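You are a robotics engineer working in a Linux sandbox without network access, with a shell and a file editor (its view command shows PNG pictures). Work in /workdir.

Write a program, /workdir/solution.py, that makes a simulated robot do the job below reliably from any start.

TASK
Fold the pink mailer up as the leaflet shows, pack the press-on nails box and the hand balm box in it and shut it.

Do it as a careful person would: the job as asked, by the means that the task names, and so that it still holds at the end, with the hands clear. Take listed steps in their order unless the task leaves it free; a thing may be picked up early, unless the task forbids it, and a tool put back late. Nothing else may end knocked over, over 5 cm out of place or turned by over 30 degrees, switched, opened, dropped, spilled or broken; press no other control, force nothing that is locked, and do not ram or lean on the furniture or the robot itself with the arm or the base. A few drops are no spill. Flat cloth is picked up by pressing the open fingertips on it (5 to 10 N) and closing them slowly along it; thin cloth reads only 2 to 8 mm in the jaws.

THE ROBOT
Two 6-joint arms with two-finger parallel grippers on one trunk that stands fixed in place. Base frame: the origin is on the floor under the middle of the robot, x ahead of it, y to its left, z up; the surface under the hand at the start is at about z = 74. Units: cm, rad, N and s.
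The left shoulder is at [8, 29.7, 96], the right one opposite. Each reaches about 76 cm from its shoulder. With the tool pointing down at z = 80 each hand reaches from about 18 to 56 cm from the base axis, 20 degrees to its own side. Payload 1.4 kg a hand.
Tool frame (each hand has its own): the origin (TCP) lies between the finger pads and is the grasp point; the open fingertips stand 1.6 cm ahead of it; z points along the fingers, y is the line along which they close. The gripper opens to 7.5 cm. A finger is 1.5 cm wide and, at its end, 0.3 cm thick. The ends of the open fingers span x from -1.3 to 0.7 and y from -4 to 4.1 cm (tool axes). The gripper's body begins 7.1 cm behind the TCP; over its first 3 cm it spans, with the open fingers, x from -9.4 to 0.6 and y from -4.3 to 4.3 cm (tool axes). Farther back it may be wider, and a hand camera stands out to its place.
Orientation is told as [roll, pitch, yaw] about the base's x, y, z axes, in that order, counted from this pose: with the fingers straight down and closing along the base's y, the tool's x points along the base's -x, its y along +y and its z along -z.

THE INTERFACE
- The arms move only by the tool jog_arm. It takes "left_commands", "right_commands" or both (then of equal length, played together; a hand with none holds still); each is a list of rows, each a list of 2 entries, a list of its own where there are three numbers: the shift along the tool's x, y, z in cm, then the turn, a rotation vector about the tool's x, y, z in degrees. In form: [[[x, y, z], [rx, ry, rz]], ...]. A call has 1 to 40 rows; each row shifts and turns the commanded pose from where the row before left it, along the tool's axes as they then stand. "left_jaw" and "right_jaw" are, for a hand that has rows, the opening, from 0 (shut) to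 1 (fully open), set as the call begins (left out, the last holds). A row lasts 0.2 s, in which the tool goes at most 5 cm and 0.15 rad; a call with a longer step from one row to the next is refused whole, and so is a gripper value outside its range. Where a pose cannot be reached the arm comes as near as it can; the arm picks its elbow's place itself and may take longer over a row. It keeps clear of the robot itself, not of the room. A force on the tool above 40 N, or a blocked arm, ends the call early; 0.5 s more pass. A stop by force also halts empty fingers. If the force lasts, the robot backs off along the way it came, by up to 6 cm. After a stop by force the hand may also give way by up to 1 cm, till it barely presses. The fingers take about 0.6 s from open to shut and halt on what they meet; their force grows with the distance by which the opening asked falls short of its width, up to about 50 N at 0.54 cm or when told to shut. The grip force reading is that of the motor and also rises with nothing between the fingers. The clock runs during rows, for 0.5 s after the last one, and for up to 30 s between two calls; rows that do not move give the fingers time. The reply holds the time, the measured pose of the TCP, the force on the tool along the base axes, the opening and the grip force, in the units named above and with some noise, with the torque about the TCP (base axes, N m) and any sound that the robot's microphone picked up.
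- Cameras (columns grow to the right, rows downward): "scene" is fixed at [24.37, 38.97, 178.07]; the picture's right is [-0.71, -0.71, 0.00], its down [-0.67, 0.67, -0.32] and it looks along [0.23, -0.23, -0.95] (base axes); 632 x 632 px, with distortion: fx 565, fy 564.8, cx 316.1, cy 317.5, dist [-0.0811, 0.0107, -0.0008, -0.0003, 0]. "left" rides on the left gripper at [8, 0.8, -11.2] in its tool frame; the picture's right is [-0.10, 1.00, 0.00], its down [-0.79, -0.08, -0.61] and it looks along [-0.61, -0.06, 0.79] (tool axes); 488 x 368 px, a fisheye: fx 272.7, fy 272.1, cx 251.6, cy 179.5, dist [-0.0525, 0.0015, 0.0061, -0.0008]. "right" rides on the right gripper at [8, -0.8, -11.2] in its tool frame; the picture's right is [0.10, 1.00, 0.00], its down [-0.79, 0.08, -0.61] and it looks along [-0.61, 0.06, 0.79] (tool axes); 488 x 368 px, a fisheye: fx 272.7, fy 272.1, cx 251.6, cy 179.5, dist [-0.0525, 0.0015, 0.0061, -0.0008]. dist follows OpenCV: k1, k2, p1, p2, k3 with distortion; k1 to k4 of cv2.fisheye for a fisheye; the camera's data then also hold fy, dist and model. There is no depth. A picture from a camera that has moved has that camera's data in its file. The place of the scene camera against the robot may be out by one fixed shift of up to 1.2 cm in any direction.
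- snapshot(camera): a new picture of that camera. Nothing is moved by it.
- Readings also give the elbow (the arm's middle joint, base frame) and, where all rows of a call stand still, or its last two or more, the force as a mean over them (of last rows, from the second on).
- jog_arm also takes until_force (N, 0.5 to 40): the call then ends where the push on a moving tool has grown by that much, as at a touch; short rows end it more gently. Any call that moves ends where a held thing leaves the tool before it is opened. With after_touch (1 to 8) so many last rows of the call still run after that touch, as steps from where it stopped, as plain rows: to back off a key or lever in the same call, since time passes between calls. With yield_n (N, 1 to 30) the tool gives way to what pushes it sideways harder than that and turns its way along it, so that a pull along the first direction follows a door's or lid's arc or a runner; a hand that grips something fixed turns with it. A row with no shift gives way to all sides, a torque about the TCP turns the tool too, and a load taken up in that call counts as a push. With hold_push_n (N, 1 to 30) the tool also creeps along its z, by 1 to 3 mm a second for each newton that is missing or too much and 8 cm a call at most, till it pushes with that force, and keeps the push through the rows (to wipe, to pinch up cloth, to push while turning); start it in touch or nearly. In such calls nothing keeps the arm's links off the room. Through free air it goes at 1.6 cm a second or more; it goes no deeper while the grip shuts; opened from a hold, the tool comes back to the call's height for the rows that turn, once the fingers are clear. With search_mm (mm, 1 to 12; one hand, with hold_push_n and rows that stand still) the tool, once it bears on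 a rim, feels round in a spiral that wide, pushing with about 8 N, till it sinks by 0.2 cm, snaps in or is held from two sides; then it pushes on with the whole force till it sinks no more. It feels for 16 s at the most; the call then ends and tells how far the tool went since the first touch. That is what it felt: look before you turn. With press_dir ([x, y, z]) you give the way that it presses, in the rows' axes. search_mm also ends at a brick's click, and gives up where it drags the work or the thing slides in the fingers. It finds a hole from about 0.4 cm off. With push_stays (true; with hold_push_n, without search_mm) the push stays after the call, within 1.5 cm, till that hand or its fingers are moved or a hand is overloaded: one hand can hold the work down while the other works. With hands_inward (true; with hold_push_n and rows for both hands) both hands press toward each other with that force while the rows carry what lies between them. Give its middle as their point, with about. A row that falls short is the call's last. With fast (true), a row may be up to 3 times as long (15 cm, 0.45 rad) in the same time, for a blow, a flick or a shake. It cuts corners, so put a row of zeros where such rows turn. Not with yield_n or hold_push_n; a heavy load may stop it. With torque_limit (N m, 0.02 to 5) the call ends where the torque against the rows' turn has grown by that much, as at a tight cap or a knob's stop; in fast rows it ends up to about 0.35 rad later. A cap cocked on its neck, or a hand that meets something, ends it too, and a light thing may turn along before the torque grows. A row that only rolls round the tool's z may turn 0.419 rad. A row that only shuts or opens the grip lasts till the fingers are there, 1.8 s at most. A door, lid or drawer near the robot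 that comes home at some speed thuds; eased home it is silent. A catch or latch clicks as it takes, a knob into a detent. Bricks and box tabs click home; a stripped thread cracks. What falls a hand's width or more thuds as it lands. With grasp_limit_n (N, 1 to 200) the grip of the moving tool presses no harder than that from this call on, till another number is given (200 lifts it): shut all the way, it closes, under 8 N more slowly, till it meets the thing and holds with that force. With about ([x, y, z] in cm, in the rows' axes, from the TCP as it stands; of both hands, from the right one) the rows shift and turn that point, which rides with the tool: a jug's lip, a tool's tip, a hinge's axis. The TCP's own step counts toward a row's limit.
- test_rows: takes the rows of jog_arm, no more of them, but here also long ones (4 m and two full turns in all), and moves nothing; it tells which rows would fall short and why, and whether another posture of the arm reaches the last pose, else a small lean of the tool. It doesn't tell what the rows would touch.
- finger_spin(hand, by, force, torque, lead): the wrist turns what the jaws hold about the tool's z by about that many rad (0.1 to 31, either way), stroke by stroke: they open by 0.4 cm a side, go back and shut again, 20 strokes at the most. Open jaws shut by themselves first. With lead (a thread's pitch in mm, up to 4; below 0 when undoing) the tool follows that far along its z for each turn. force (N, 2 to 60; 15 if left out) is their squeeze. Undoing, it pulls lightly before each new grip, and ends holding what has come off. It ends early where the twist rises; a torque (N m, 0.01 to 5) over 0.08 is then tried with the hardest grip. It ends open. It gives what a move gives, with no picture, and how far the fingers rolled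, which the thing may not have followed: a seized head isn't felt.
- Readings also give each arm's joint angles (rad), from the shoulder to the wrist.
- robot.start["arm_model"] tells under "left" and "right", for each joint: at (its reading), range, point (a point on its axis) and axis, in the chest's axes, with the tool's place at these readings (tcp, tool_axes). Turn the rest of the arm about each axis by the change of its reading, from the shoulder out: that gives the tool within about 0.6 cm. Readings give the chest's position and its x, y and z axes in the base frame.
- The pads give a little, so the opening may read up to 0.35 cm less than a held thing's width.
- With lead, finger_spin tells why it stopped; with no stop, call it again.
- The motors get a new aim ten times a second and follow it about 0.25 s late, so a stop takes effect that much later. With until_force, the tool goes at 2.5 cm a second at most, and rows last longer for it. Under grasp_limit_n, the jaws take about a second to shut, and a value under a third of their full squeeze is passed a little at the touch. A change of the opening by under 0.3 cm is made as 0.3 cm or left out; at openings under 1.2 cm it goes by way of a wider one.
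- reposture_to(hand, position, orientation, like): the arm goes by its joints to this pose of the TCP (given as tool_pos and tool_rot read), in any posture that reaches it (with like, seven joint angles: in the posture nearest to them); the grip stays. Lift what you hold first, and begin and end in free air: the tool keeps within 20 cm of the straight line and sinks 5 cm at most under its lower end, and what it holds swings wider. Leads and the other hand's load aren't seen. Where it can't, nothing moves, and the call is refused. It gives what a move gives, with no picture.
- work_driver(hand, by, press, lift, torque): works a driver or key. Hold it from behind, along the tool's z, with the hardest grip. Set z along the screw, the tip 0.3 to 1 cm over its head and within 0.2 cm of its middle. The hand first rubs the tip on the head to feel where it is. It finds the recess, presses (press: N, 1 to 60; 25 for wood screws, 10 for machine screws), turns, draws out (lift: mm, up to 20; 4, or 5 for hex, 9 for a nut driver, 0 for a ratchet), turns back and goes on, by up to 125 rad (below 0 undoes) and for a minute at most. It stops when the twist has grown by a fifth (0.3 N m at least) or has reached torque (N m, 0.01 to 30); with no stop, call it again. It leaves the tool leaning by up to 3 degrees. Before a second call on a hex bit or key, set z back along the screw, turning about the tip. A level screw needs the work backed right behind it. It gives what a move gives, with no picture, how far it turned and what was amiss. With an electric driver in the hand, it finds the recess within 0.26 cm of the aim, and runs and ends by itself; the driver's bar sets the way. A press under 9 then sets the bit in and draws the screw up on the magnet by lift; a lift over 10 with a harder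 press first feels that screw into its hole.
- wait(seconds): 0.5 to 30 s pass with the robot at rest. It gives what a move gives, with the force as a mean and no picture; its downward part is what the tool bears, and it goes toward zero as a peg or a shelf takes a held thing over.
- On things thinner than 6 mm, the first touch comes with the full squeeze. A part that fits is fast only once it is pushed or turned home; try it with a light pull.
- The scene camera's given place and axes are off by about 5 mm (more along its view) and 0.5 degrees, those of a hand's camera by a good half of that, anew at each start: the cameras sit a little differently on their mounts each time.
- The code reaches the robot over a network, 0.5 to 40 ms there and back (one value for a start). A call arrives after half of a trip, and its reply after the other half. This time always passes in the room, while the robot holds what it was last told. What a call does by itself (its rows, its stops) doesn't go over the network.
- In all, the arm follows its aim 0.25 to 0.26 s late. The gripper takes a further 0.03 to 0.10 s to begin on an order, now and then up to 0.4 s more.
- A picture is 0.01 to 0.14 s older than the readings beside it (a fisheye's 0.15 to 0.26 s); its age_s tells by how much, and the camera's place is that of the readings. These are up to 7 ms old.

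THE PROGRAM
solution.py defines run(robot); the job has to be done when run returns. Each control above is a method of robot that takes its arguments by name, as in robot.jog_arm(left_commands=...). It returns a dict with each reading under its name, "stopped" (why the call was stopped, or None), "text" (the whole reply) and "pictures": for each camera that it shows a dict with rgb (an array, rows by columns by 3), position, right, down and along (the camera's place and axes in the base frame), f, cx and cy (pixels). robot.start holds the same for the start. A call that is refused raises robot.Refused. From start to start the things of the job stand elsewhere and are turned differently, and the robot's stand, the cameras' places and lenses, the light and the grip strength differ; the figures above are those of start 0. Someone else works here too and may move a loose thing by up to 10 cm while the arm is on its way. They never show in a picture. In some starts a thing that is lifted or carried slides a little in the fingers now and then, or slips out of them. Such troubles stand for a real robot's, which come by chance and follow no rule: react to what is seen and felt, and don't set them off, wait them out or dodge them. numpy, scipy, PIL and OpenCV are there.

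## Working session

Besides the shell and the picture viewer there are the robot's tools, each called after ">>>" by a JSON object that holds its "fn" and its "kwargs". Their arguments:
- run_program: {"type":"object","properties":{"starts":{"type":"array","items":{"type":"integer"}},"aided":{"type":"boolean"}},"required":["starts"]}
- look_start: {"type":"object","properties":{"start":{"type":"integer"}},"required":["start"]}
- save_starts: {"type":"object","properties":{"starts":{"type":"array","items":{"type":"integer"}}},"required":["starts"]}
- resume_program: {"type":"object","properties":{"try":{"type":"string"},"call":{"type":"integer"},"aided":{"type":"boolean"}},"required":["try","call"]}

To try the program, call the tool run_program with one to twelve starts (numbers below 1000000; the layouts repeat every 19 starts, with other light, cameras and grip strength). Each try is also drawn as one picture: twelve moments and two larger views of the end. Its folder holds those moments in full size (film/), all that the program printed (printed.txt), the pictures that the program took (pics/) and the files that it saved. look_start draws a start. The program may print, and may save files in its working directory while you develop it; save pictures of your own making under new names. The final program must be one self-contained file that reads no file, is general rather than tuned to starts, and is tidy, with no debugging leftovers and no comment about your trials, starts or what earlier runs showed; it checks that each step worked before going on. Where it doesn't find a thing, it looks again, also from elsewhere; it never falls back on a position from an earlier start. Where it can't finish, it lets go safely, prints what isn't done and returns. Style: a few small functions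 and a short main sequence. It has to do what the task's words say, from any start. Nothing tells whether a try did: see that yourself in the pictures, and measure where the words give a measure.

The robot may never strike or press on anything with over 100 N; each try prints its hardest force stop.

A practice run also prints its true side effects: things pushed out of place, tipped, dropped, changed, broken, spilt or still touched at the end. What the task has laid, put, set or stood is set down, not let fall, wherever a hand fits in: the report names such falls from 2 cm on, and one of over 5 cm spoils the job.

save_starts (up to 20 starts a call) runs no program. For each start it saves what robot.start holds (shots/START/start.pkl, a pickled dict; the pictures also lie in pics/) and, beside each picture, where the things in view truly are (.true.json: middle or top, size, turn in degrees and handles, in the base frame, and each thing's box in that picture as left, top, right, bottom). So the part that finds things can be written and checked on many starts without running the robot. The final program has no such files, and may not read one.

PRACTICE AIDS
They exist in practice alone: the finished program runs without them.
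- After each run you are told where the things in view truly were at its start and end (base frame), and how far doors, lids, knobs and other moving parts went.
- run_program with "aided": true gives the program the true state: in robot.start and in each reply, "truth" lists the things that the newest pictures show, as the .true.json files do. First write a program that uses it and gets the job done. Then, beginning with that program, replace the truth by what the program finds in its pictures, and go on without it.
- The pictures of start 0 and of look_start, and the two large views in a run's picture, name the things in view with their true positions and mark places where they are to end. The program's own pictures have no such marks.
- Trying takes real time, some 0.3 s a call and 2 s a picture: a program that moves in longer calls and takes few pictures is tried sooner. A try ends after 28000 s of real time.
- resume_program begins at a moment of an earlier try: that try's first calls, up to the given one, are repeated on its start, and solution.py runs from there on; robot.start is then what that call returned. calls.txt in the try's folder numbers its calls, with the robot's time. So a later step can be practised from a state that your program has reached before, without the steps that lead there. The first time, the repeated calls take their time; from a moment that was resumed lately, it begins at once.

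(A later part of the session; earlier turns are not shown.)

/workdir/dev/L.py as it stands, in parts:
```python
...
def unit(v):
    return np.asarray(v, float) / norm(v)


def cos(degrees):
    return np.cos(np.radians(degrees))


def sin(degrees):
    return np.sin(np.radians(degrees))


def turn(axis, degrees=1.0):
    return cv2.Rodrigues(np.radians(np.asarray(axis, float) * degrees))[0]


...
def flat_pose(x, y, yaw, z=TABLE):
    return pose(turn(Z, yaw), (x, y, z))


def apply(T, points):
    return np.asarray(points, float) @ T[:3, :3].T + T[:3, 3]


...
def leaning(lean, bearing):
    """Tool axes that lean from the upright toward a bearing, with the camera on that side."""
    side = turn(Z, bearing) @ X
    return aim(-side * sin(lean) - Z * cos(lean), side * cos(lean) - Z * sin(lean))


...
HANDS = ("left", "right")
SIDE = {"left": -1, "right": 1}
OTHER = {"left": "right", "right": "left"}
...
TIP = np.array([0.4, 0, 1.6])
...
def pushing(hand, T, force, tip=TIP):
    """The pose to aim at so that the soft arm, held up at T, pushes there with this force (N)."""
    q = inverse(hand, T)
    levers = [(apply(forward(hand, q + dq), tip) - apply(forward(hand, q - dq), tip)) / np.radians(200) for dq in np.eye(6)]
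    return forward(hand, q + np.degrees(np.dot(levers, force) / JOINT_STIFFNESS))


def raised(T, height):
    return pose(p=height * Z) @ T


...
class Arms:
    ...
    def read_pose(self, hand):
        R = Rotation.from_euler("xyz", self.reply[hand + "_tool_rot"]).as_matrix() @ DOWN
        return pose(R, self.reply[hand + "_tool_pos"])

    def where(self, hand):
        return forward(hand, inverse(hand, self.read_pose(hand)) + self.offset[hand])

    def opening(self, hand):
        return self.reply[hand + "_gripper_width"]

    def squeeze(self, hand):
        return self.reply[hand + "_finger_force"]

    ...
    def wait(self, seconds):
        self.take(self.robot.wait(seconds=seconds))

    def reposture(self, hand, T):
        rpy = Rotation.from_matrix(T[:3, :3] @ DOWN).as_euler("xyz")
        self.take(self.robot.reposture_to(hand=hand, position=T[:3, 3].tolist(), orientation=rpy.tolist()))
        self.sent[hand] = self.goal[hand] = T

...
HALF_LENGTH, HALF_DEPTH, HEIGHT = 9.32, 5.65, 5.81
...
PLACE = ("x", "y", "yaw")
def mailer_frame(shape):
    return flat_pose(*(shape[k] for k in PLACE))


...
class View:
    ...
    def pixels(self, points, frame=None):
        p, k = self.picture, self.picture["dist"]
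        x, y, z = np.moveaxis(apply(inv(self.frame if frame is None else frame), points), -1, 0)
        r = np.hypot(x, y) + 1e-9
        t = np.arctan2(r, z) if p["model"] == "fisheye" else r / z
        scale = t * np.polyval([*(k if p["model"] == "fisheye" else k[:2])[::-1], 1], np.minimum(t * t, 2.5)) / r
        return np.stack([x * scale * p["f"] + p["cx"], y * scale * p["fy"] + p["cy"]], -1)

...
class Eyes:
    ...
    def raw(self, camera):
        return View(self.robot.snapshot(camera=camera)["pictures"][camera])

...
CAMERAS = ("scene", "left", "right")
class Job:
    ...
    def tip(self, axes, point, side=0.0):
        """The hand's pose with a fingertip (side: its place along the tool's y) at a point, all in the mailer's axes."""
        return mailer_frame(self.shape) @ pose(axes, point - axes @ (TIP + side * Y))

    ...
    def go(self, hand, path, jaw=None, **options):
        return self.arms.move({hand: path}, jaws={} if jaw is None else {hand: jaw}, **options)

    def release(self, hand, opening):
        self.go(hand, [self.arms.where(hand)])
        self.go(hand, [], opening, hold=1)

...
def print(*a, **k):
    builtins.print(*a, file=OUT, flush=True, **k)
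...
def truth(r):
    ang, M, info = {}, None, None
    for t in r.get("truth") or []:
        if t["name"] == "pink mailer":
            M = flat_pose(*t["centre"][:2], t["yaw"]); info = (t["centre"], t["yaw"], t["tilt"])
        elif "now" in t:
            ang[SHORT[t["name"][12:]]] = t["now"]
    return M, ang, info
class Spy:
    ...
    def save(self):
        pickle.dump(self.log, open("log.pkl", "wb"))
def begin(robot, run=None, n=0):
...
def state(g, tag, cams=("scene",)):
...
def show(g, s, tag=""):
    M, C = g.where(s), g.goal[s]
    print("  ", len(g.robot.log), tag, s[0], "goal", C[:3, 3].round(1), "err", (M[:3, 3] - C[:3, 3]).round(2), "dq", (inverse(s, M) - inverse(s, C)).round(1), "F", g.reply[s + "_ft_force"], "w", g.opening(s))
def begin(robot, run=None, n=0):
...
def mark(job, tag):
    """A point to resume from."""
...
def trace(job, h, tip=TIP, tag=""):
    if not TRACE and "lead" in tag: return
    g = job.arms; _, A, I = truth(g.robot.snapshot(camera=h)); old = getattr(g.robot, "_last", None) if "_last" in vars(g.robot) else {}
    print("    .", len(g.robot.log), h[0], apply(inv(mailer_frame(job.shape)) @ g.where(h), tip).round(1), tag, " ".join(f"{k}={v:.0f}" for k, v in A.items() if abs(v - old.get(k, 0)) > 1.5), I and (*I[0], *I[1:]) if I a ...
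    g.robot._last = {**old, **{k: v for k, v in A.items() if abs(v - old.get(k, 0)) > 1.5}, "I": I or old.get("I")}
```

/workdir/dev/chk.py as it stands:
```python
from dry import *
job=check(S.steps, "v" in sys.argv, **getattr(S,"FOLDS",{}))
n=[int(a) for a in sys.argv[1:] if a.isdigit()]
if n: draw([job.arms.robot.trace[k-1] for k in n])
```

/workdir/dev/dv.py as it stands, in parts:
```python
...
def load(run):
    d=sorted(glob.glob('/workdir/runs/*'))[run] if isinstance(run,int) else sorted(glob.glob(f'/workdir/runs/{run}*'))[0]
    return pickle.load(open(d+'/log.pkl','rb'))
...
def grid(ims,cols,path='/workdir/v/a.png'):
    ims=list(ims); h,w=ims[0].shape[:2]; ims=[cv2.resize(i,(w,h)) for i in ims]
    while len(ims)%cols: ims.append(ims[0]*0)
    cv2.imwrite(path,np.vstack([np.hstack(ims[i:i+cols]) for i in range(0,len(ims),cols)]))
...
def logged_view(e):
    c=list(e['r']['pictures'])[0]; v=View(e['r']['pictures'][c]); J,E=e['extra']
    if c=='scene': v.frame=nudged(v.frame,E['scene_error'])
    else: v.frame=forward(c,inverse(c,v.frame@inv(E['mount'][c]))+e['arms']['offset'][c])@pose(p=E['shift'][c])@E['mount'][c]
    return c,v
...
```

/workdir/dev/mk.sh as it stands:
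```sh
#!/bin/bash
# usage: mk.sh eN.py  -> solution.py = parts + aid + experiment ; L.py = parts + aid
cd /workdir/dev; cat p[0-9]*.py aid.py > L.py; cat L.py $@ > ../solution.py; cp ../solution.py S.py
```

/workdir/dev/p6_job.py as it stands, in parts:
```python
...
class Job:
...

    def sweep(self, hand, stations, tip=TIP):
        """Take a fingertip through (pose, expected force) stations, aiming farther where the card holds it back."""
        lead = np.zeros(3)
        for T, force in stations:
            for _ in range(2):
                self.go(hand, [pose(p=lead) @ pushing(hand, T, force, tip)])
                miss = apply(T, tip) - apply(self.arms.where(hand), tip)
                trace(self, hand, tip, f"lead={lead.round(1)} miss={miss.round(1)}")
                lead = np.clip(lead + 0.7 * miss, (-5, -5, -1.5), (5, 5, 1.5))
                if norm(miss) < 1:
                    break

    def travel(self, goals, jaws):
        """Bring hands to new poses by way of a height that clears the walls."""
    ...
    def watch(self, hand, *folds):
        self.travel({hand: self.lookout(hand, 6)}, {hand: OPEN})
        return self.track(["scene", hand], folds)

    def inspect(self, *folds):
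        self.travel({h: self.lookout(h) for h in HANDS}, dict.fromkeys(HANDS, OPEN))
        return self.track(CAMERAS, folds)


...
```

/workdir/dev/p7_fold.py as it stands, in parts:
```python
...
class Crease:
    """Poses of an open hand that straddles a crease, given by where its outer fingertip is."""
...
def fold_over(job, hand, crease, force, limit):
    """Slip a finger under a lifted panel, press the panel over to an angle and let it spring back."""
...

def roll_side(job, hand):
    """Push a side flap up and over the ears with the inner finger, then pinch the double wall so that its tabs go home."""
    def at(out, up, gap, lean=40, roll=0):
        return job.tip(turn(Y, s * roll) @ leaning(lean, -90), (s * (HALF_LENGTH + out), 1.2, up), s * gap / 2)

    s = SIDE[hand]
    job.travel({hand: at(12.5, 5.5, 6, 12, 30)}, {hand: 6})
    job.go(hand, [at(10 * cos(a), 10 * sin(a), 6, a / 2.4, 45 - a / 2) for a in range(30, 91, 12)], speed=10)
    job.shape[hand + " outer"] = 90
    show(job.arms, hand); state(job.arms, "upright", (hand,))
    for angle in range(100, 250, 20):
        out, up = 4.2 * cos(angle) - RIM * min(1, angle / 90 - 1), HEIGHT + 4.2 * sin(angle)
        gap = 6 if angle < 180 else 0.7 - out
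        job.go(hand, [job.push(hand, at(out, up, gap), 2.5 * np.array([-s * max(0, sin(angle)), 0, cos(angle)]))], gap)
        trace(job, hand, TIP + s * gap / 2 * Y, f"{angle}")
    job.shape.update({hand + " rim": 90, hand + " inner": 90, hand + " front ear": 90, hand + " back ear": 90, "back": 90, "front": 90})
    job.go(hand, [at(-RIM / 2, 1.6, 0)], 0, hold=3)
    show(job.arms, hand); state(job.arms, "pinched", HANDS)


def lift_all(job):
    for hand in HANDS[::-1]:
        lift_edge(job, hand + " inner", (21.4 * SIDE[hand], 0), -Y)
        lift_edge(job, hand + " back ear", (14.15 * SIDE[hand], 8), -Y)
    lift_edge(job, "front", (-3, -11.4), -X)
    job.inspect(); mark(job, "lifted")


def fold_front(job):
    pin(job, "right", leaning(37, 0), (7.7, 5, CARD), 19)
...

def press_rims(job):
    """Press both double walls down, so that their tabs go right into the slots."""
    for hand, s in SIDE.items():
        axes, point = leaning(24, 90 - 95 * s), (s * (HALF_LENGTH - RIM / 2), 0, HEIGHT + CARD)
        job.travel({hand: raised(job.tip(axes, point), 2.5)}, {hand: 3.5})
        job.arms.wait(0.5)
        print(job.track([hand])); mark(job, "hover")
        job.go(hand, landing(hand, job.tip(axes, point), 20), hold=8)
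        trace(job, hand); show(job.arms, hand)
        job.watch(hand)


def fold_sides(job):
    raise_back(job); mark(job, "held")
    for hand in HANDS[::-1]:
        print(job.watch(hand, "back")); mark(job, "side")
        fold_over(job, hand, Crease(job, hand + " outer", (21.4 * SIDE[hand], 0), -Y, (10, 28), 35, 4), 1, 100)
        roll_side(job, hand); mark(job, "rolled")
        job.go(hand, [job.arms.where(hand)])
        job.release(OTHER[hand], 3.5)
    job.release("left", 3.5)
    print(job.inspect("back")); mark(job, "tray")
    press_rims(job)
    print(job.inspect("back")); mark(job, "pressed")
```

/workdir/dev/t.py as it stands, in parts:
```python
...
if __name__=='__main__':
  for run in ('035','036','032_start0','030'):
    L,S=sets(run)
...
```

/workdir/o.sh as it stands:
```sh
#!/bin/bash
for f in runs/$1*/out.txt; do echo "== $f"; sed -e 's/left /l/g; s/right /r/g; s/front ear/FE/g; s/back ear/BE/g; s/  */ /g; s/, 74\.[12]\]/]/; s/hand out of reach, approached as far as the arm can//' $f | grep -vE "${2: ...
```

View /workdir/v/a.png

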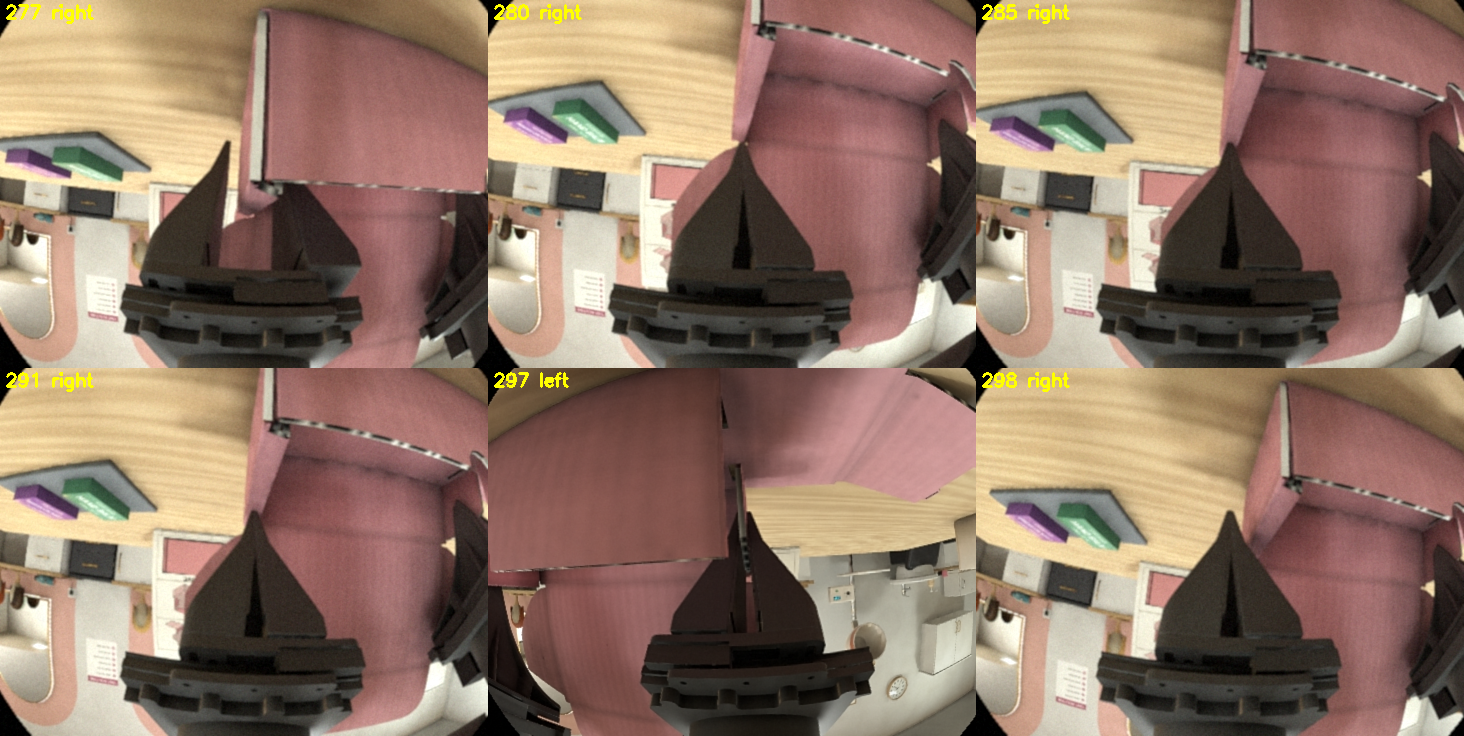

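```bash
cd /workdir/dev; python3 - <<'E'
from dv import *
import collections
D=collections.defaultdict(list)
for f in glob.glob('/workdir/shots/*/pics/*.true.json'):
    d=json.load(open(f)); d=d if isinstance(d,list) else d['things']
    for t in d:
        if 'pivot' in t and ('inner' in t['name'] or 'outer' in t['name'] or 'top' in t['name']):
            n=t['name'].split(' ',3)[3]; a=np.cross(Z,t['axis']); D[n].append((np.array(t['centre'])-t['pivot'])@a)
            if 'handles' in t: D[n+' handle'].append((np.array(t['handles'][0])-t['pivot'])@a)
for k,v in D.items(): print(k,len(v),np.mean(v).round(3),np.std(v).round(3))
L=load('032_start0')
ims=[]
for i,e in enumerate(L):
    if e['name']=='snapshot' and 'pictures' in e['r'] and 'track' in e['tag'] or e['name']=='snapshot' and 'nip' in e['tag']:
        c,v=logged_view(e)
        if c=='scene': continue
        sh=L[min(i+1,len(L)-1)]['extra'][0]['shape']; s=SIDE[c]
        d=norm(v.frame[:3,3]-apply(mailer_frame(sh),(s*8.65,-2.8,0.3)))
        ims.append((d,i,c,v,sh))
ims.sort(key=lambda x:x[0]); out=[]
for d,i,c,v,sh in ims[:3]:
    s=SIDE[c]; print(i+1,c,d)
    for u0 in (6.5,19):
        U,V=np.meshgrid(np.arange(u0,u0+4.5,.02),np.arange(6.5,-6.5,-.02))
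        P=apply(mailer_frame(sh),np.stack([U*s,V,U*0+.3],-1)); im=cv2.remap(v.picture['rgb'][:,:,::-1],v.pixels(P).astype(np.float32),None,cv2.INTER_CUBIC)
        for u in np.arange(np.ceil(u0),u0+4.5): cv2.line(im,(int((u-u0)/.02),310),(int((u-u0)/.02),340),(255,0,0),1); cv2.putText(im,str(int(u)),(int((u-u0)/.02),305),0,.4,(255,0,0),1)
        out.append(im)
grid(out,6)
E
```

```text
outer wall 108 2.924 0.039
wall top 84 0.365 0.044
inner wall 54 2.843 0.041
inner wall handle 54 4.917 0.044Traceback (most recent call last):
  File "<stdin>", line 28, in <module>
  File "/workdir/dev/dv.py", line 29, in grid
    ims=list(ims); h,w=ims[0].shape[:2]; ims=[cv2.resize(i,(w,h)) for i in ims]
                       ~~~^^^
IndexError: list index out of range
```

View /workdir/v/a.png

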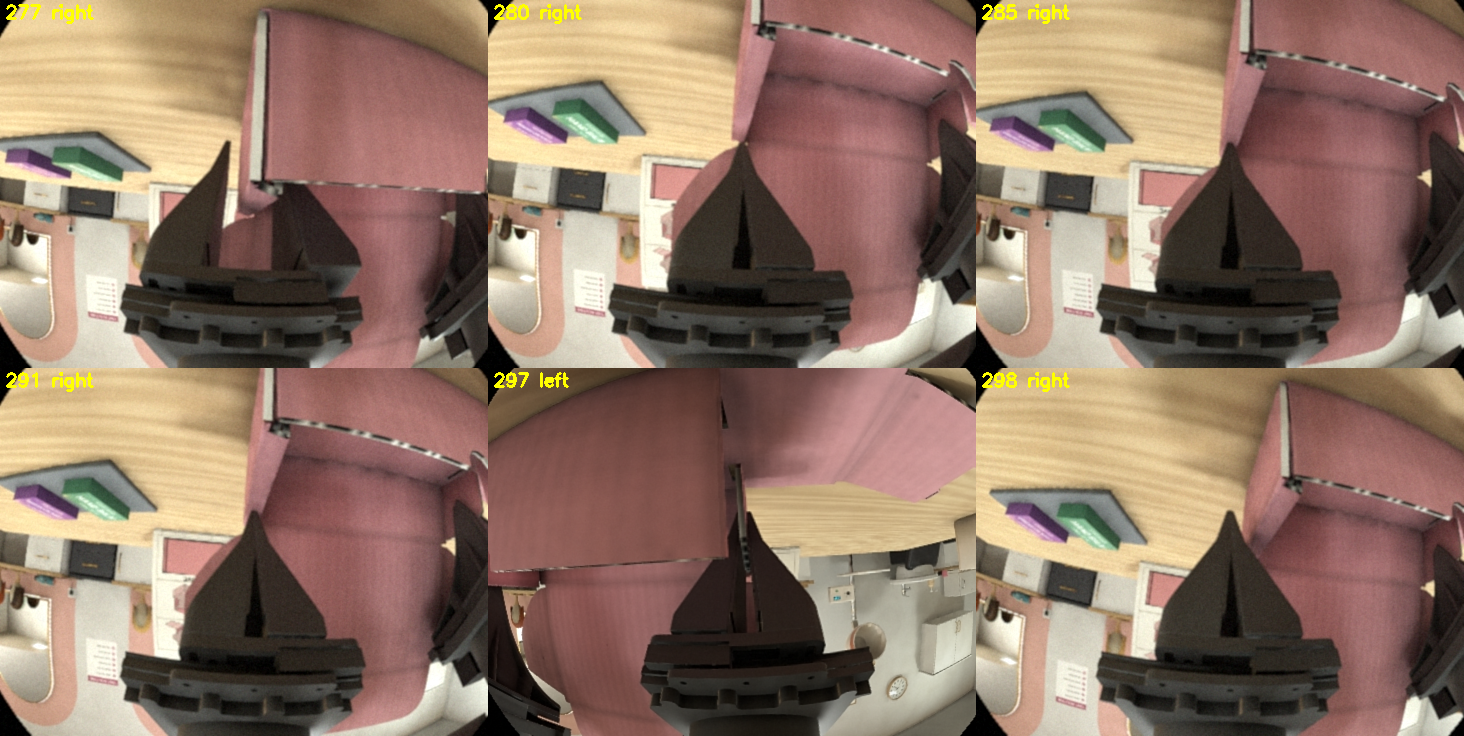

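```bash
cd /workdir/dev; python3 - <<'E'
from dv import *
ims=[]
for run in ('031_start0','031_start10','030_start10','029_start8'):
  L=load(run)
  for i,e in enumerate(L):
    if e['name']=='snapshot' and e['r'].get('pictures') and i>20:
        c=list(e['r']['pictures'])[0]
        if c=='scene' or 'probe' in e['tag']: continue
        sh=L[min(i+1,len(L)-1)]['extra'][0]['shape']; s=SIDE[c]; p=e['r']['pictures'][c]
        for u0 in (6.5,19):
            P=apply(mailer_frame(sh),(s*(u0+2.2),-2.8,0.3))-p['position']
            if unit(P)@p['along']>.75 and abs(truth(e['r'])[1].get(c[0].upper()+'i',0))<3: ims.append((norm(P),u0,run,i,e,sh))
ims.sort(key=lambda x:x[0]); out=[]
for u0 in (6.5,19):
  for d,_,run,i,e,sh in [x for x in ims if x[1]==u0][:6:2]:
        c,v=logged_view(e); s=SIDE[c]; print(run,i+1,c,d)
        U,V=np.meshgrid(np.arange(u0,u0+4.5,.02),np.arange(6.5,-6.5,-.02))
        P=apply(mailer_frame(sh),np.stack([U*s,V,U*0+.3],-1)); im=cv2.remap(v.picture['rgb'][:,:,::-1],v.pixels(P).astype(np.float32),None,cv2.INTER_CUBIC)
        for u in np.arange(np.ceil(u0),u0+4.5): cv2.line(im,(int((u-u0)/.02),310),(int((u-u0)/.02),340),(255,0,0),1); cv2.putText(im,str(int(u)),(int((u-u0)/.02),305),0,.4,(255,0,0),1)
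        out.append(im)
grid(out,6)
E
```

```text
029_start8 23 right 11.802143756515898
029_start8 41 left 16.48419599431641
029_start8 39 left 17.327359524292547
029_start8 41 left 12.51560179748925
029_start8 33 right 12.842778743509028
029_start8 39 left 13.742073942292391
```

View /workdir/v/a.png

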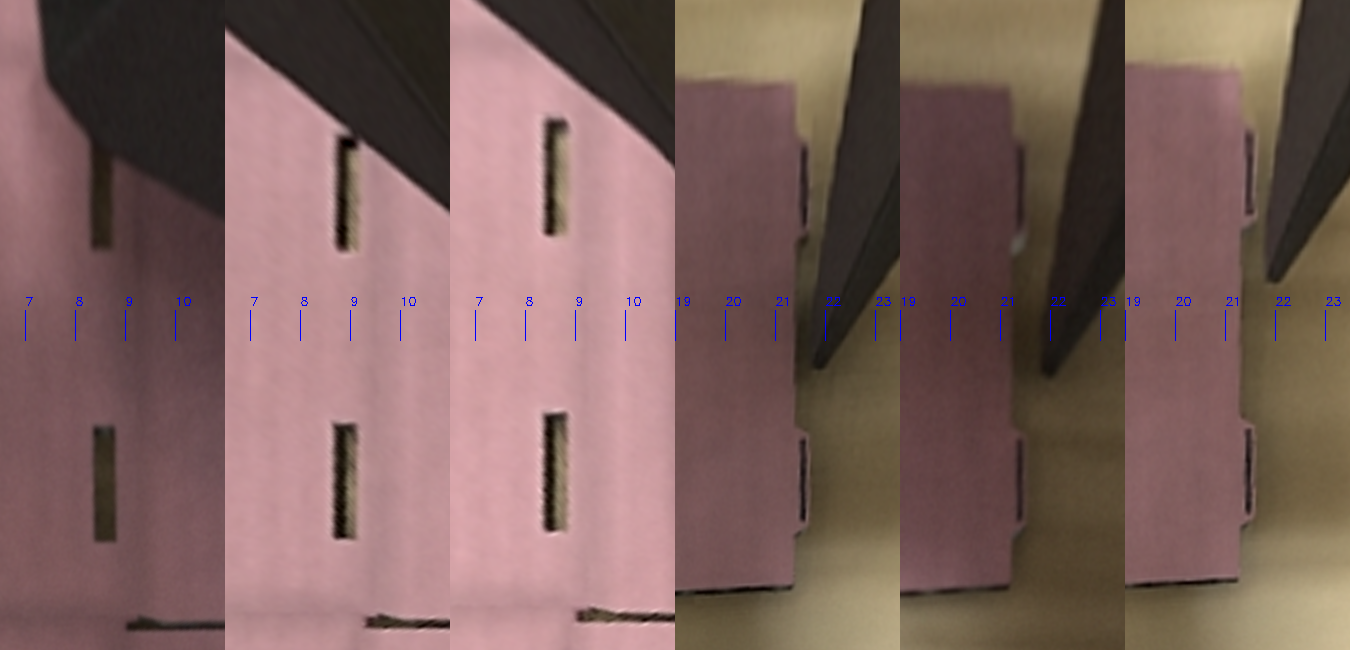

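```bash
cd /workdir/dev
cat > e9.py <<'E'


TRACE = False
FOLDS = dict(front=90, back=88, left_front_ear=100, right_front_ear=90, left_back_ear=90, right_back_ear=90, left_inner=14, right_inner=90, right_rim=90, right_outer=90)
def steps(job):
    h = "right"
    job.release(h, 2.5)
    trace(job, h, TIP, "released")
    at = lambda z: job.tip(leaning(22, -90), (8.6, -1.8, z))
    for grip, f in ((8, 10), (15, 18)):
        job.go(h, [at(4.2)])
        job.go(h, [], 0, hold=2, grasp_limit_n=grip)
        trace(job, h, TIP, "pinched"); show(job.arms, h); print(job.arms.squeeze(h))
        for z in (4.2, 3, 1.5):
            job.go(h, [pushing(h, at(z), -f * Z)], speed=8)
            trace(job, h, TIP, f"{f} N {z}"); show(job.arms, h)
        job.release(h, 2.5)
        trace(job, h, TIP, "released")
    job.go(h, [at(9)])
    state(job.arms, "off", CAMERAS)
    job.release("left", 3.5)
    job.arms.wait(3)
    state(job.arms, "let go", CAMERAS)


def run(robot):
    job = begin(robot, "038_start0", 273)
    try:
        steps(job)
    finally:
        job.arms.robot.save()
E
./mk.sh e9.py; python3 chk.py
```

```text
#16 steps:10(1) R>right rim:fing=0.3d0 plate=1.7b
#20 steps:12>release:1(1) R>right rim:fing=0.3d0
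#31 steps:10(2) R>right rim:fing=0.3d0 plate=0.7b
#35 steps:12>release:1(2) R>right rim:fing=0.3d0
time 22
```

>>> {"fn": "resume_program", "kwargs": {"try": "038_start0", "call": 273, "aided": true}}

```text
start 0: the program ran to its end; ended at 356 s after 37 calls; force stops 0; side effects: none; picture: runs/040_start0/film.png
truly, at the start (base frame, cm): pink mailer middle [34.7, 26.0, 74.1], turned -59.0 degrees; press-on nails box middle [57.0, -14.2, 75.6], turned 16.0 degrees; pink mailer inside top [35.0, 26.2, 74.3], turned -59.0 degrees; hand balm box middle [54.5, -5.2, 75.6], turned 16.0 degrees; guest towel middle [28.6, -39.0, 76.1], its own corners [[24.2, -34.2, 74.3], [30.2, -40.5, 74.6], [36.5, -49.0, 74.6], [33.8, -28.4, 74.5]], 35% lying open; pink mailer front wall middle [27.3, 21.7, 74.1], turned to 0.0 degrees (shut 90.0, open 0.0); pink mailer back wall middle [42.1, 30.4, 74.1], turned to -0.0 degrees (shut 90.0, open 0.0); pink mailer right outer wall middle [40.9, 15.5, 74.1], turned to -0.0 degrees (shut 90.0, open 0.0); pink mailer right front ear middle [33.3, 11.8, 74.1], turned to -0.0 degrees (shut 90.0, open 0.0); pink mailer right back ear middle [47.8, 20.4, 74.1], turned to 0.0 degrees (shut 90.0, open 0.0); pink mailer left outer wall middle [28.4, 36.6, 74.1], turned to -0.0 degrees (shut 90.0, open 0.0); pink mailer right wall top middle [42.6, 12.7, 74.1], turned to 0.0 degrees (shut 90.0, open 0.0); pink mailer left front ear middle [21.6, 31.6, 74.1], turned to -0.0 degrees (shut 90.0, open 0.0); pink mailer left back ear middle [36.1, 40.2, 74.1], turned to 0.0 degrees (shut 90.0, open 0.0); pink mailer left wall top middle [26.8, 39.3, 74.1], turned to 0.0 degrees (shut 90.0, open 0.0); pink mailer right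 inner wall middle [44.2, 10.0, 74.1], turned to 0.0 degrees (shut 90.0, open 0.0)
truly, at the end (base frame, cm): pink mailer middle [35.1, 17.4, 74.1], turned -79.0 degrees; press-on nails box middle [57.0, -14.2, 75.6], turned 16.0 degrees; pink mailer inside top [35.5, 17.5, 74.3], turned -79.0 degrees; hand balm box middle [54.5, -5.2, 75.6], turned 16.0 degrees; pink mailer left back ear middle [36.5, 26.9, 77.0], turned to 89.3 degrees (shut 90.0, open 0.0); pink mailer right wall top middle [36.8, 8.6, 80.0], turned to 81.2 degrees (shut 90.0, open 0.0); pink mailer left outer wall middle [32.7, 29.4, 74.2], turned to 0.2 degrees (shut 90.0, open 0.0); pink mailer left front ear middle [30.2, 25.2, 77.0], turned to 99.7 degrees (shut 90.0, open 0.0); pink mailer right front ear middle [33.6, 7.9, 77.0], turned to 89.5 degrees (shut 90.0, open 0.0); pink mailer right inner wall middle [36.8, 8.9, 77.2], turned to 98.0 degrees (shut 90.0, open 0.0); pink mailer right outer wall middle [36.9, 8.3, 77.1], turned to 89.6 degrees (shut 90.0, open 0.0); pink mailer left lid wing middle [39.1, 28.8, 85.5], turned to 0.0 degrees (shut 90.0, open 0.0); pink mailer left wall top middle [32.0, 32.6, 74.2], turned to -0.5 degrees (shut 90.0, open 0.0); pink mailer right lid wing middle [43.2, 8.5, 85.5], turned to 0.3 degrees (shut 90.0, open 0.0); pink mailer back wall middle [40.8, 18.6, 77.1], turned to 87.2 degrees (shut 90.0, open 0.0); pink mailer left inner wall middle [31.5, 35.6, 75.0], turned to 18.2 degrees (shut 90.0, open 0.0)
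truly, parts that move: pink mailer front wall turns from 90 (shut) to 0 (open) degrees: 0 at the start, 0 to 88 on the way, 88 at the end; pink mailer back wall turns from 90 (shut) to 0 (open) degrees: -0 at the start, -0 to 87.2 on the way, 87.2 at the end; pink mailer right outer wall turns from 90 (shut) to 0 (open) degrees: -0 at the start, -0 to 90 on the way, 89.6 at the end; pink mailer right front ear turns from 90 (shut) to 0 (open) degrees: -0 at the start, -0 to 89.6 on the way, 89.5 at the end; pink mailer right back ear turns from 90 (shut) to 0 (open) degrees: 0 at the start, 0 to 0 on the way, 0 at the end; pink mailer left outer wall turns from 90 (shut) to 0 (open) degrees: -0 at the start, -0 to 0.2 on the way, 0.2 at the end; pink mailer right wall top turns from 90 (shut) to 0 (open) degrees: 0 at the start, 0 to 81.6 on the way, 81.2 at the end; pink mailer left front ear turns from 90 (shut) to 0 (open) degrees: -0 at the start, -0 to 99.7 on the way, 99.7 at the end
```

```bash
cd /workdir; ./o.sh 040 "^'" 240
```

```text
== runs/040_start0/out.txt
 . 276 r [8.2 2.1 2.9] released LB=89 Ri=109 Ro=90 Rt=70 RF=90 LF=100 B=87 Li=18 F=88 (34.9, 17.5, 74.1, -79.0, 0)
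 . 279 r [ 8.4 -1.6 4.2] pinched Ri=111 (35.0, 17.5, 74.1, -79.0, 0)
 279 r goal [33.9 8.2 79.8] err [0.15 0.18 0.03] dq [-0.1 0.2 -0.3 -0.2 -0.1 0.2] F [-1.8, -2.5, 0.2] w 0.86
25.5
 . 281 r [ 8.5 -1.8 4. ] 10 N 4.2 
 281 r goal [31.9 5.8 76.4] err [1.95 2.55 3.2 ] dq [ 0. -2.9 -2. -2.4 0.7 0.2] F [-0.4, -1.7, 11.0] w 0.86
 . 283 r [ 8.4 -1.8 4. ] 10 N 3 
 283 r goal [31.9 5.7 75.3] err [1.99 2.64 4.32] dq [-0. -4.1 -2.7 -0.6 0.5 0.1] F [-1.3, 1.1, 16.1] w 0.86
 . 285 r [ 8.4 -1.8 3.8] 10 N 1.5 Rt=71 Ri=109 
 285 r goal [31.8 5.7 73.8] err [2.02 2.73 5.66] dq [ 0. -5.8 -2.9 1.1 0.5 0.1] F [-2.2, -1.0, 21.8] w 0.88
 . 288 r [ 8.4 -1.6 4.2] released Ri=107 (35.0, 17.5, 74.2, -79.0, 0)
 . 291 r [ 8.4 -1.6 4.4] pinched (35.0, 17.5, 74.1, -79.0, 0)
 291 r goal [33.9 8.2 79.8] err [0.18 0.17 0.21] dq [-0.1 -0.2 0. -0.4 -0.1 0.2] F [-0.2, 0.0, 0.8] w 0.88
26.8
 . 293 r [ 8.5 -2. 4. ] 18 N 4.2 
 293 r goal [30.2 3.7 74. ] err [3.43 4.54 5.58] dq [ 0.1 -5.7 -3.2 -4. 1.1 0.1] F [-1.1, 0.0, 19.4] w 0.88
 . 295 r [ 8.4 -1.9 3.9] 18 N 3 Rt=73 
 295 r goal [30.1 3.6 72.9] err [3.57 4.75 6.65] dq [ 0.1 -6.8 -4. -2.3 1.2 0.1] F [-3.0, -1.9, 23.1] w 0.88
 SOUND at call 296 heard: click, click
 . 297 r [ 8.6 -2.2 3.3] 18 N 1.5 Rt=82 Ri=99 
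 297 r goal [30.1 3.5 71.5] err [3.45 4.64 7.49] dq [ 0.1 -7.9 -4.3 -0.1 1.1 0.1] F [-2.7, -0.7, 28.2] w 0.9
 . 300 r [ 8.4 -1.7 4.3] released (35.0, 17.5, 74.2, -79.0, 0)
## 304 t=350.0 off ([35.0, 17.5], -79.0, 0) F=88 B=87 Ro=90 Rt=81 Ri=98 Li=18 RF=90 LF=100 LB=89
## 310 t=355.6 let go ([35.1, 17.4], -79.0, 0) B=87 Ro=90 Rt=81 Ri=98 Li=18 RF=90 LF=100 LB=89
```

```bash
cd /workdir/dev
python3 - <<'E'
import re
s=open('p7_fold.py').read()
a=s.index('def roll_side'); b=s.index('def lift_all')
s=s[:a]+'''def roll_side(job, hand):
    """Push a side flap up and over the ears, close to its rim, then pinch it and draw it down till its tabs click."""
    def at(out, up, lean=25, roll=0):
        return job.tip(turn(Y, s * roll) @ leaning(lean, -90), (s * (HALF_LENGTH + out), -1.2, up), s * gap / 2)

    s, gap = SIDE[hand], 3.5
    job.travel({hand: at(12.5, 5.5, 10, 30)}, {hand: gap})
    job.go(hand, [at((11 - a / 30) * cos(a), (11 - a / 30) * sin(a), a / 3.6, 45 - a / 2) for a in range(30, 91, 12)], speed=10)
    job.shape[hand + " outer"] = 90
    show(job.arms, hand); state(job.arms, "upright", (hand,))
    way = ((-0.8, 7.9, -4, -1.5), (-1.7, 7.3, -3, -3.5), (-2.1, 6.3, -0.7, -4.5), (-2.1, 5.2, 0, -5))
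    job.sweep(hand, [(at(out, up), turn(Z, job.shape["yaw"]) @ (s * push, 0, press)) for out, up, push, press in way], TIP + s * gap / 2 * Y, 0.5)
    job.arms.wait(3.5)
    job.shape.update({hand + " rim": 90, hand + " inner": 90, hand + " front ear": 90, hand + " back ear": 90, "back": 90, "front": 90})
    job.go(hand, [pushing(hand, at(-2.1, 4.3), -3 * Z)], 2.2)
    trace(job, hand, TIP, "2.2")
    for press in (8, 12, 16):
        job.arms.heard = ""
        job.go(hand, [], 0, hold=1, grasp_limit_n=7.9)
        trace(job, hand, TIP, f"pinched {job.arms.squeeze(hand)} {job.arms.opening(hand)}")
        job.go(hand, [pushing(hand, at(-2.1, 1.5), -press * Z)], speed=10)
        trace(job, hand, TIP, f"drawn {job.arms.squeeze(hand)}"); show(job.arms, hand)
        if "click" in job.arms.heard:
            return
        job.release(hand, 2.2)
        job.go(hand, [at(-2.1, 4.3)])


'''+s[b:]
a=s.index('def press_rims'); b=s.index('def fold_sides')
s=s[:a]+s[b:]
s=s.replace('''    press_rims(job)
    print(job.inspect("back")); mark(job, "pressed")
''','')
s=s.replace('''        job.go(hand, [job.arms.where(hand)])
        job.release(OTHER[hand], 3.5)
''','''        job.arms.reposture(hand, job.arms.read_pose(hand)); show(job.arms, hand); trace(job, hand)
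        job.release(OTHER[hand], 3.5)
''')
open('p7_fold.py','w').write(s)
s=open('p6_job.py').read()
s=s.replace("def sweep(self, hand, stations, tip=TIP):","def sweep(self, hand, stations, tip=TIP, tolerance=1.0):").replace("if norm(miss) < 1:","if norm(miss) < tolerance:")
open('p6_job.py','w').write(s)
E
cat > e9.py <<'E'


TRACE = True
FOLDS = dict(front=90, back=88, left_front_ear=100, right_front_ear=100, left_back_ear=90, right_back_ear=100, left_inner=14, right_inner=14)
def steps(job):
    for hand in HANDS[::-1]:
        print(job.watch(hand, "back")); mark(job, "side")
        fold_over(job, hand, Crease(job, hand + " outer", (21.4 * SIDE[hand], 0), -Y, (10, 28), 35, 4), 1, 100)
        roll_side(job, hand); mark(job, "rolled")
        job.arms.reposture(hand, job.arms.read_pose(hand)); show(job.arms, hand); trace(job, hand)
        job.release(OTHER[hand], 3.5)
    job.release("left", 3.5)
    print(job.inspect("back")); mark(job, "tray")


def run(robot):
    job = begin(robot, "038_start0", 236)
    try:
        steps(job)
    finally:
        job.arms.robot.save()
E
./mk.sh e9.py; python3 chk.py
```

```text
#73 steps:4>roll_side:20(2) plate=1.5b
#85 steps:4>roll_side:20(3) plate=1.0b
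#147 roll_side:11>sweep:5(2) plate=1.7d
#151 steps:4>roll_side:14(2) plate=1.5d
#153 steps:4>roll_side:18(4) plate=1.5d
#155 steps:4>roll_side:20(4) plate=0.0d
#165 steps:4>roll_side:20(5) plate=-0.8d
#167 roll_side:24>release:1(5) plate=1.5d
#176 steps:4>roll_side:20(6) plate=-1.3d
#178 roll_side:24>release:1(6) plate=1.1d
time 96
```

```bash
cd /workdir/dev; python3 - <<'E'
s=open('p7_fold.py').read()
b=s.index('def lift_all')
s=s[:b]+'''def carry(job, hand, spot):
    """Slide the mailer, held by a wall, to a spot."""
    start = job.arms.where(hand)
    end = flat_pose(*spot) @ inv(mailer_frame(job.shape)) @ start
    job.go(hand, [start, raised(start, 0.4), raised(end, 0.4), raised(end, -0.4)], speed=10)
    job.shape.update(zip(PLACE, spot))


'''+s[b:]
open('p7_fold.py','w').write(s)
s=open('e9.py').read()
s=s.replace('''        job.release(OTHER[hand], 3.5)
''','''        job.release(OTHER[hand], 3.5)
        if hand == "right":
            job.watch("left", "back")
            carry(job, "right", (37, 15, -90))
''')
open('e9.py','w').write(s)
E
./mk.sh e9.py; python3 chk.py
```

```text
#73 steps:4>roll_side:20(2) plate=1.5b
#85 steps:4>roll_side:20(3) plate=1.0b
#105 steps:9>carry:4(1) R>lid:fing=3.9a6 R>right wing:fing=2.2b4 R>tuck:fing=-0.2a5 R>lid:body=0.8a6 R>tuck:body=-0.0d3 R>right wing:body=-0.0b6
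time 99
```

>>> {"fn": "resume_program", "kwargs": {"try": "038_start0", "call": 236, "aided": true}}

```text
start 0: the program ran to its end; ended at 419 s after 146 calls; force stops 0; side effects: none; picture: runs/041_start0/film.png
truly, at the start (base frame, cm): pink mailer middle [34.7, 26.0, 74.1], turned -59.0 degrees; press-on nails box middle [57.0, -14.2, 75.6], turned 16.0 degrees; pink mailer inside top [35.0, 26.2, 74.3], turned -59.0 degrees; hand balm box middle [54.5, -5.2, 75.6], turned 16.0 degrees; guest towel middle [28.6, -39.0, 76.1], its own corners [[24.2, -34.2, 74.3], [30.2, -40.5, 74.6], [36.5, -49.0, 74.6], [33.8, -28.4, 74.5]], 35% lying open; pink mailer front wall middle [27.3, 21.7, 74.1], turned to 0.0 degrees (shut 90.0, open 0.0); pink mailer back wall middle [42.1, 30.4, 74.1], turned to -0.0 degrees (shut 90.0, open 0.0); pink mailer right outer wall middle [40.9, 15.5, 74.1], turned to -0.0 degrees (shut 90.0, open 0.0); pink mailer right front ear middle [33.3, 11.8, 74.1], turned to -0.0 degrees (shut 90.0, open 0.0); pink mailer right back ear middle [47.8, 20.4, 74.1], turned to 0.0 degrees (shut 90.0, open 0.0); pink mailer left outer wall middle [28.4, 36.6, 74.1], turned to -0.0 degrees (shut 90.0, open 0.0); pink mailer right wall top middle [42.6, 12.7, 74.1], turned to 0.0 degrees (shut 90.0, open 0.0); pink mailer left front ear middle [21.6, 31.6, 74.1], turned to -0.0 degrees (shut 90.0, open 0.0); pink mailer left back ear middle [36.1, 40.2, 74.1], turned to 0.0 degrees (shut 90.0, open 0.0); pink mailer left wall top middle [26.8, 39.3, 74.1], turned to 0.0 degrees (shut 90.0, open 0.0); pink mailer right inner wall middle [44.2, 10.0, 74.1], turned to 0.0 degrees (shut 90.0, open 0.0)
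truly, at the end (base frame, cm): pink mailer middle [38.5, 20.9, 78.0], turned -94.0 degrees; press-on nails box middle [57.0, -14.2, 75.6], turned 16.0 degrees; hand balm box middle [54.5, -5.2, 75.6], turned 16.0 degrees; pink mailer right front ear middle [37.5, 12.4, 82.2], turned to 99.2 degrees (shut 90.0, open 0.0); pink mailer right wall top middle [40.9, 7.6, 81.5], turned to 2.7 degrees (shut 90.0, open 0.0); pink mailer right outer wall middle [39.3, 9.7, 79.7], turned to 51.7 degrees (shut 90.0, open 0.0); pink mailer right inner wall middle [42.9, 6.3, 83.7], turned to 15.3 degrees (shut 90.0, open 0.0); pink mailer left inner wall middle [40.4, 39.3, 78.9], turned to 19.6 degrees (shut 90.0, open 0.0); pink mailer left wall top middle [39.5, 36.4, 78.1], turned to 1.0 degrees (shut 90.0, open 0.0); pink mailer left front ear middle [38.6, 29.5, 82.3], turned to 99.1 degrees (shut 90.0, open 0.0); pink mailer left outer wall middle [39.3, 33.2, 78.1], turned to 0.5 degrees (shut 90.0, open 0.0); pink mailer front wall middle [36.3, 21.1, 84.0], turned to 89.3 degrees (shut 90.0, open 0.0); pink mailer right back ear middle [44.8, 12.0, 76.6], turned to 99.9 degrees (shut 90.0, open 0.0); pink mailer left back ear middle [45.9, 29.0, 76.7], turned to 100.4 degrees (shut 90.0, open 0.0); pink mailer back wall middle [45.5, 20.5, 74.2], turned to 43.1 degrees (shut 90.0, open 0.0); pink mailer right lid wing middle [53.3, 9.7, 74.2], turned to 1.3 degrees (shut 90.0, open 0.0)
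truly, parts that move: pink mailer front wall turns from 90 (shut) to 0 (open) degrees: 0 at the start, 0 to 89.3 on the way, 89.3 at the end; pink mailer back wall turns from 90 (shut) to 0 (open) degrees: -0 at the start, -0 to 88.9 on the way, 43.1 at the end; pink mailer right outer wall turns from 90 (shut) to 0 (open) degrees: -0 at the start, -0 to 90.8 on the way, 51.7 at the end; pink mailer right front ear turns from 90 (shut) to 0 (open) degrees: -0 at the start, -0 to 101.6 on the way, 99.2 at the end; pink mailer right back ear turns from 90 (shut) to 0 (open) degrees: 0 at the start, 0 to 102.3 on the way, 99.9 at the end; pink mailer left outer wall turns from 90 (shut) to 0 (open) degrees: -0 at the start, -0 to 6.5 on the way, 0.5 at the end; pink mailer right wall top turns from 90 (shut) to 0 (open) degrees: 0 at the start, 0 to 13.5 on the way, 2.7 at the end; pink mailer left front ear turns from 90 (shut) to 0 (open) degrees: -0 at the start, -0 to 99.8 on the way, 99.1 at the end
```

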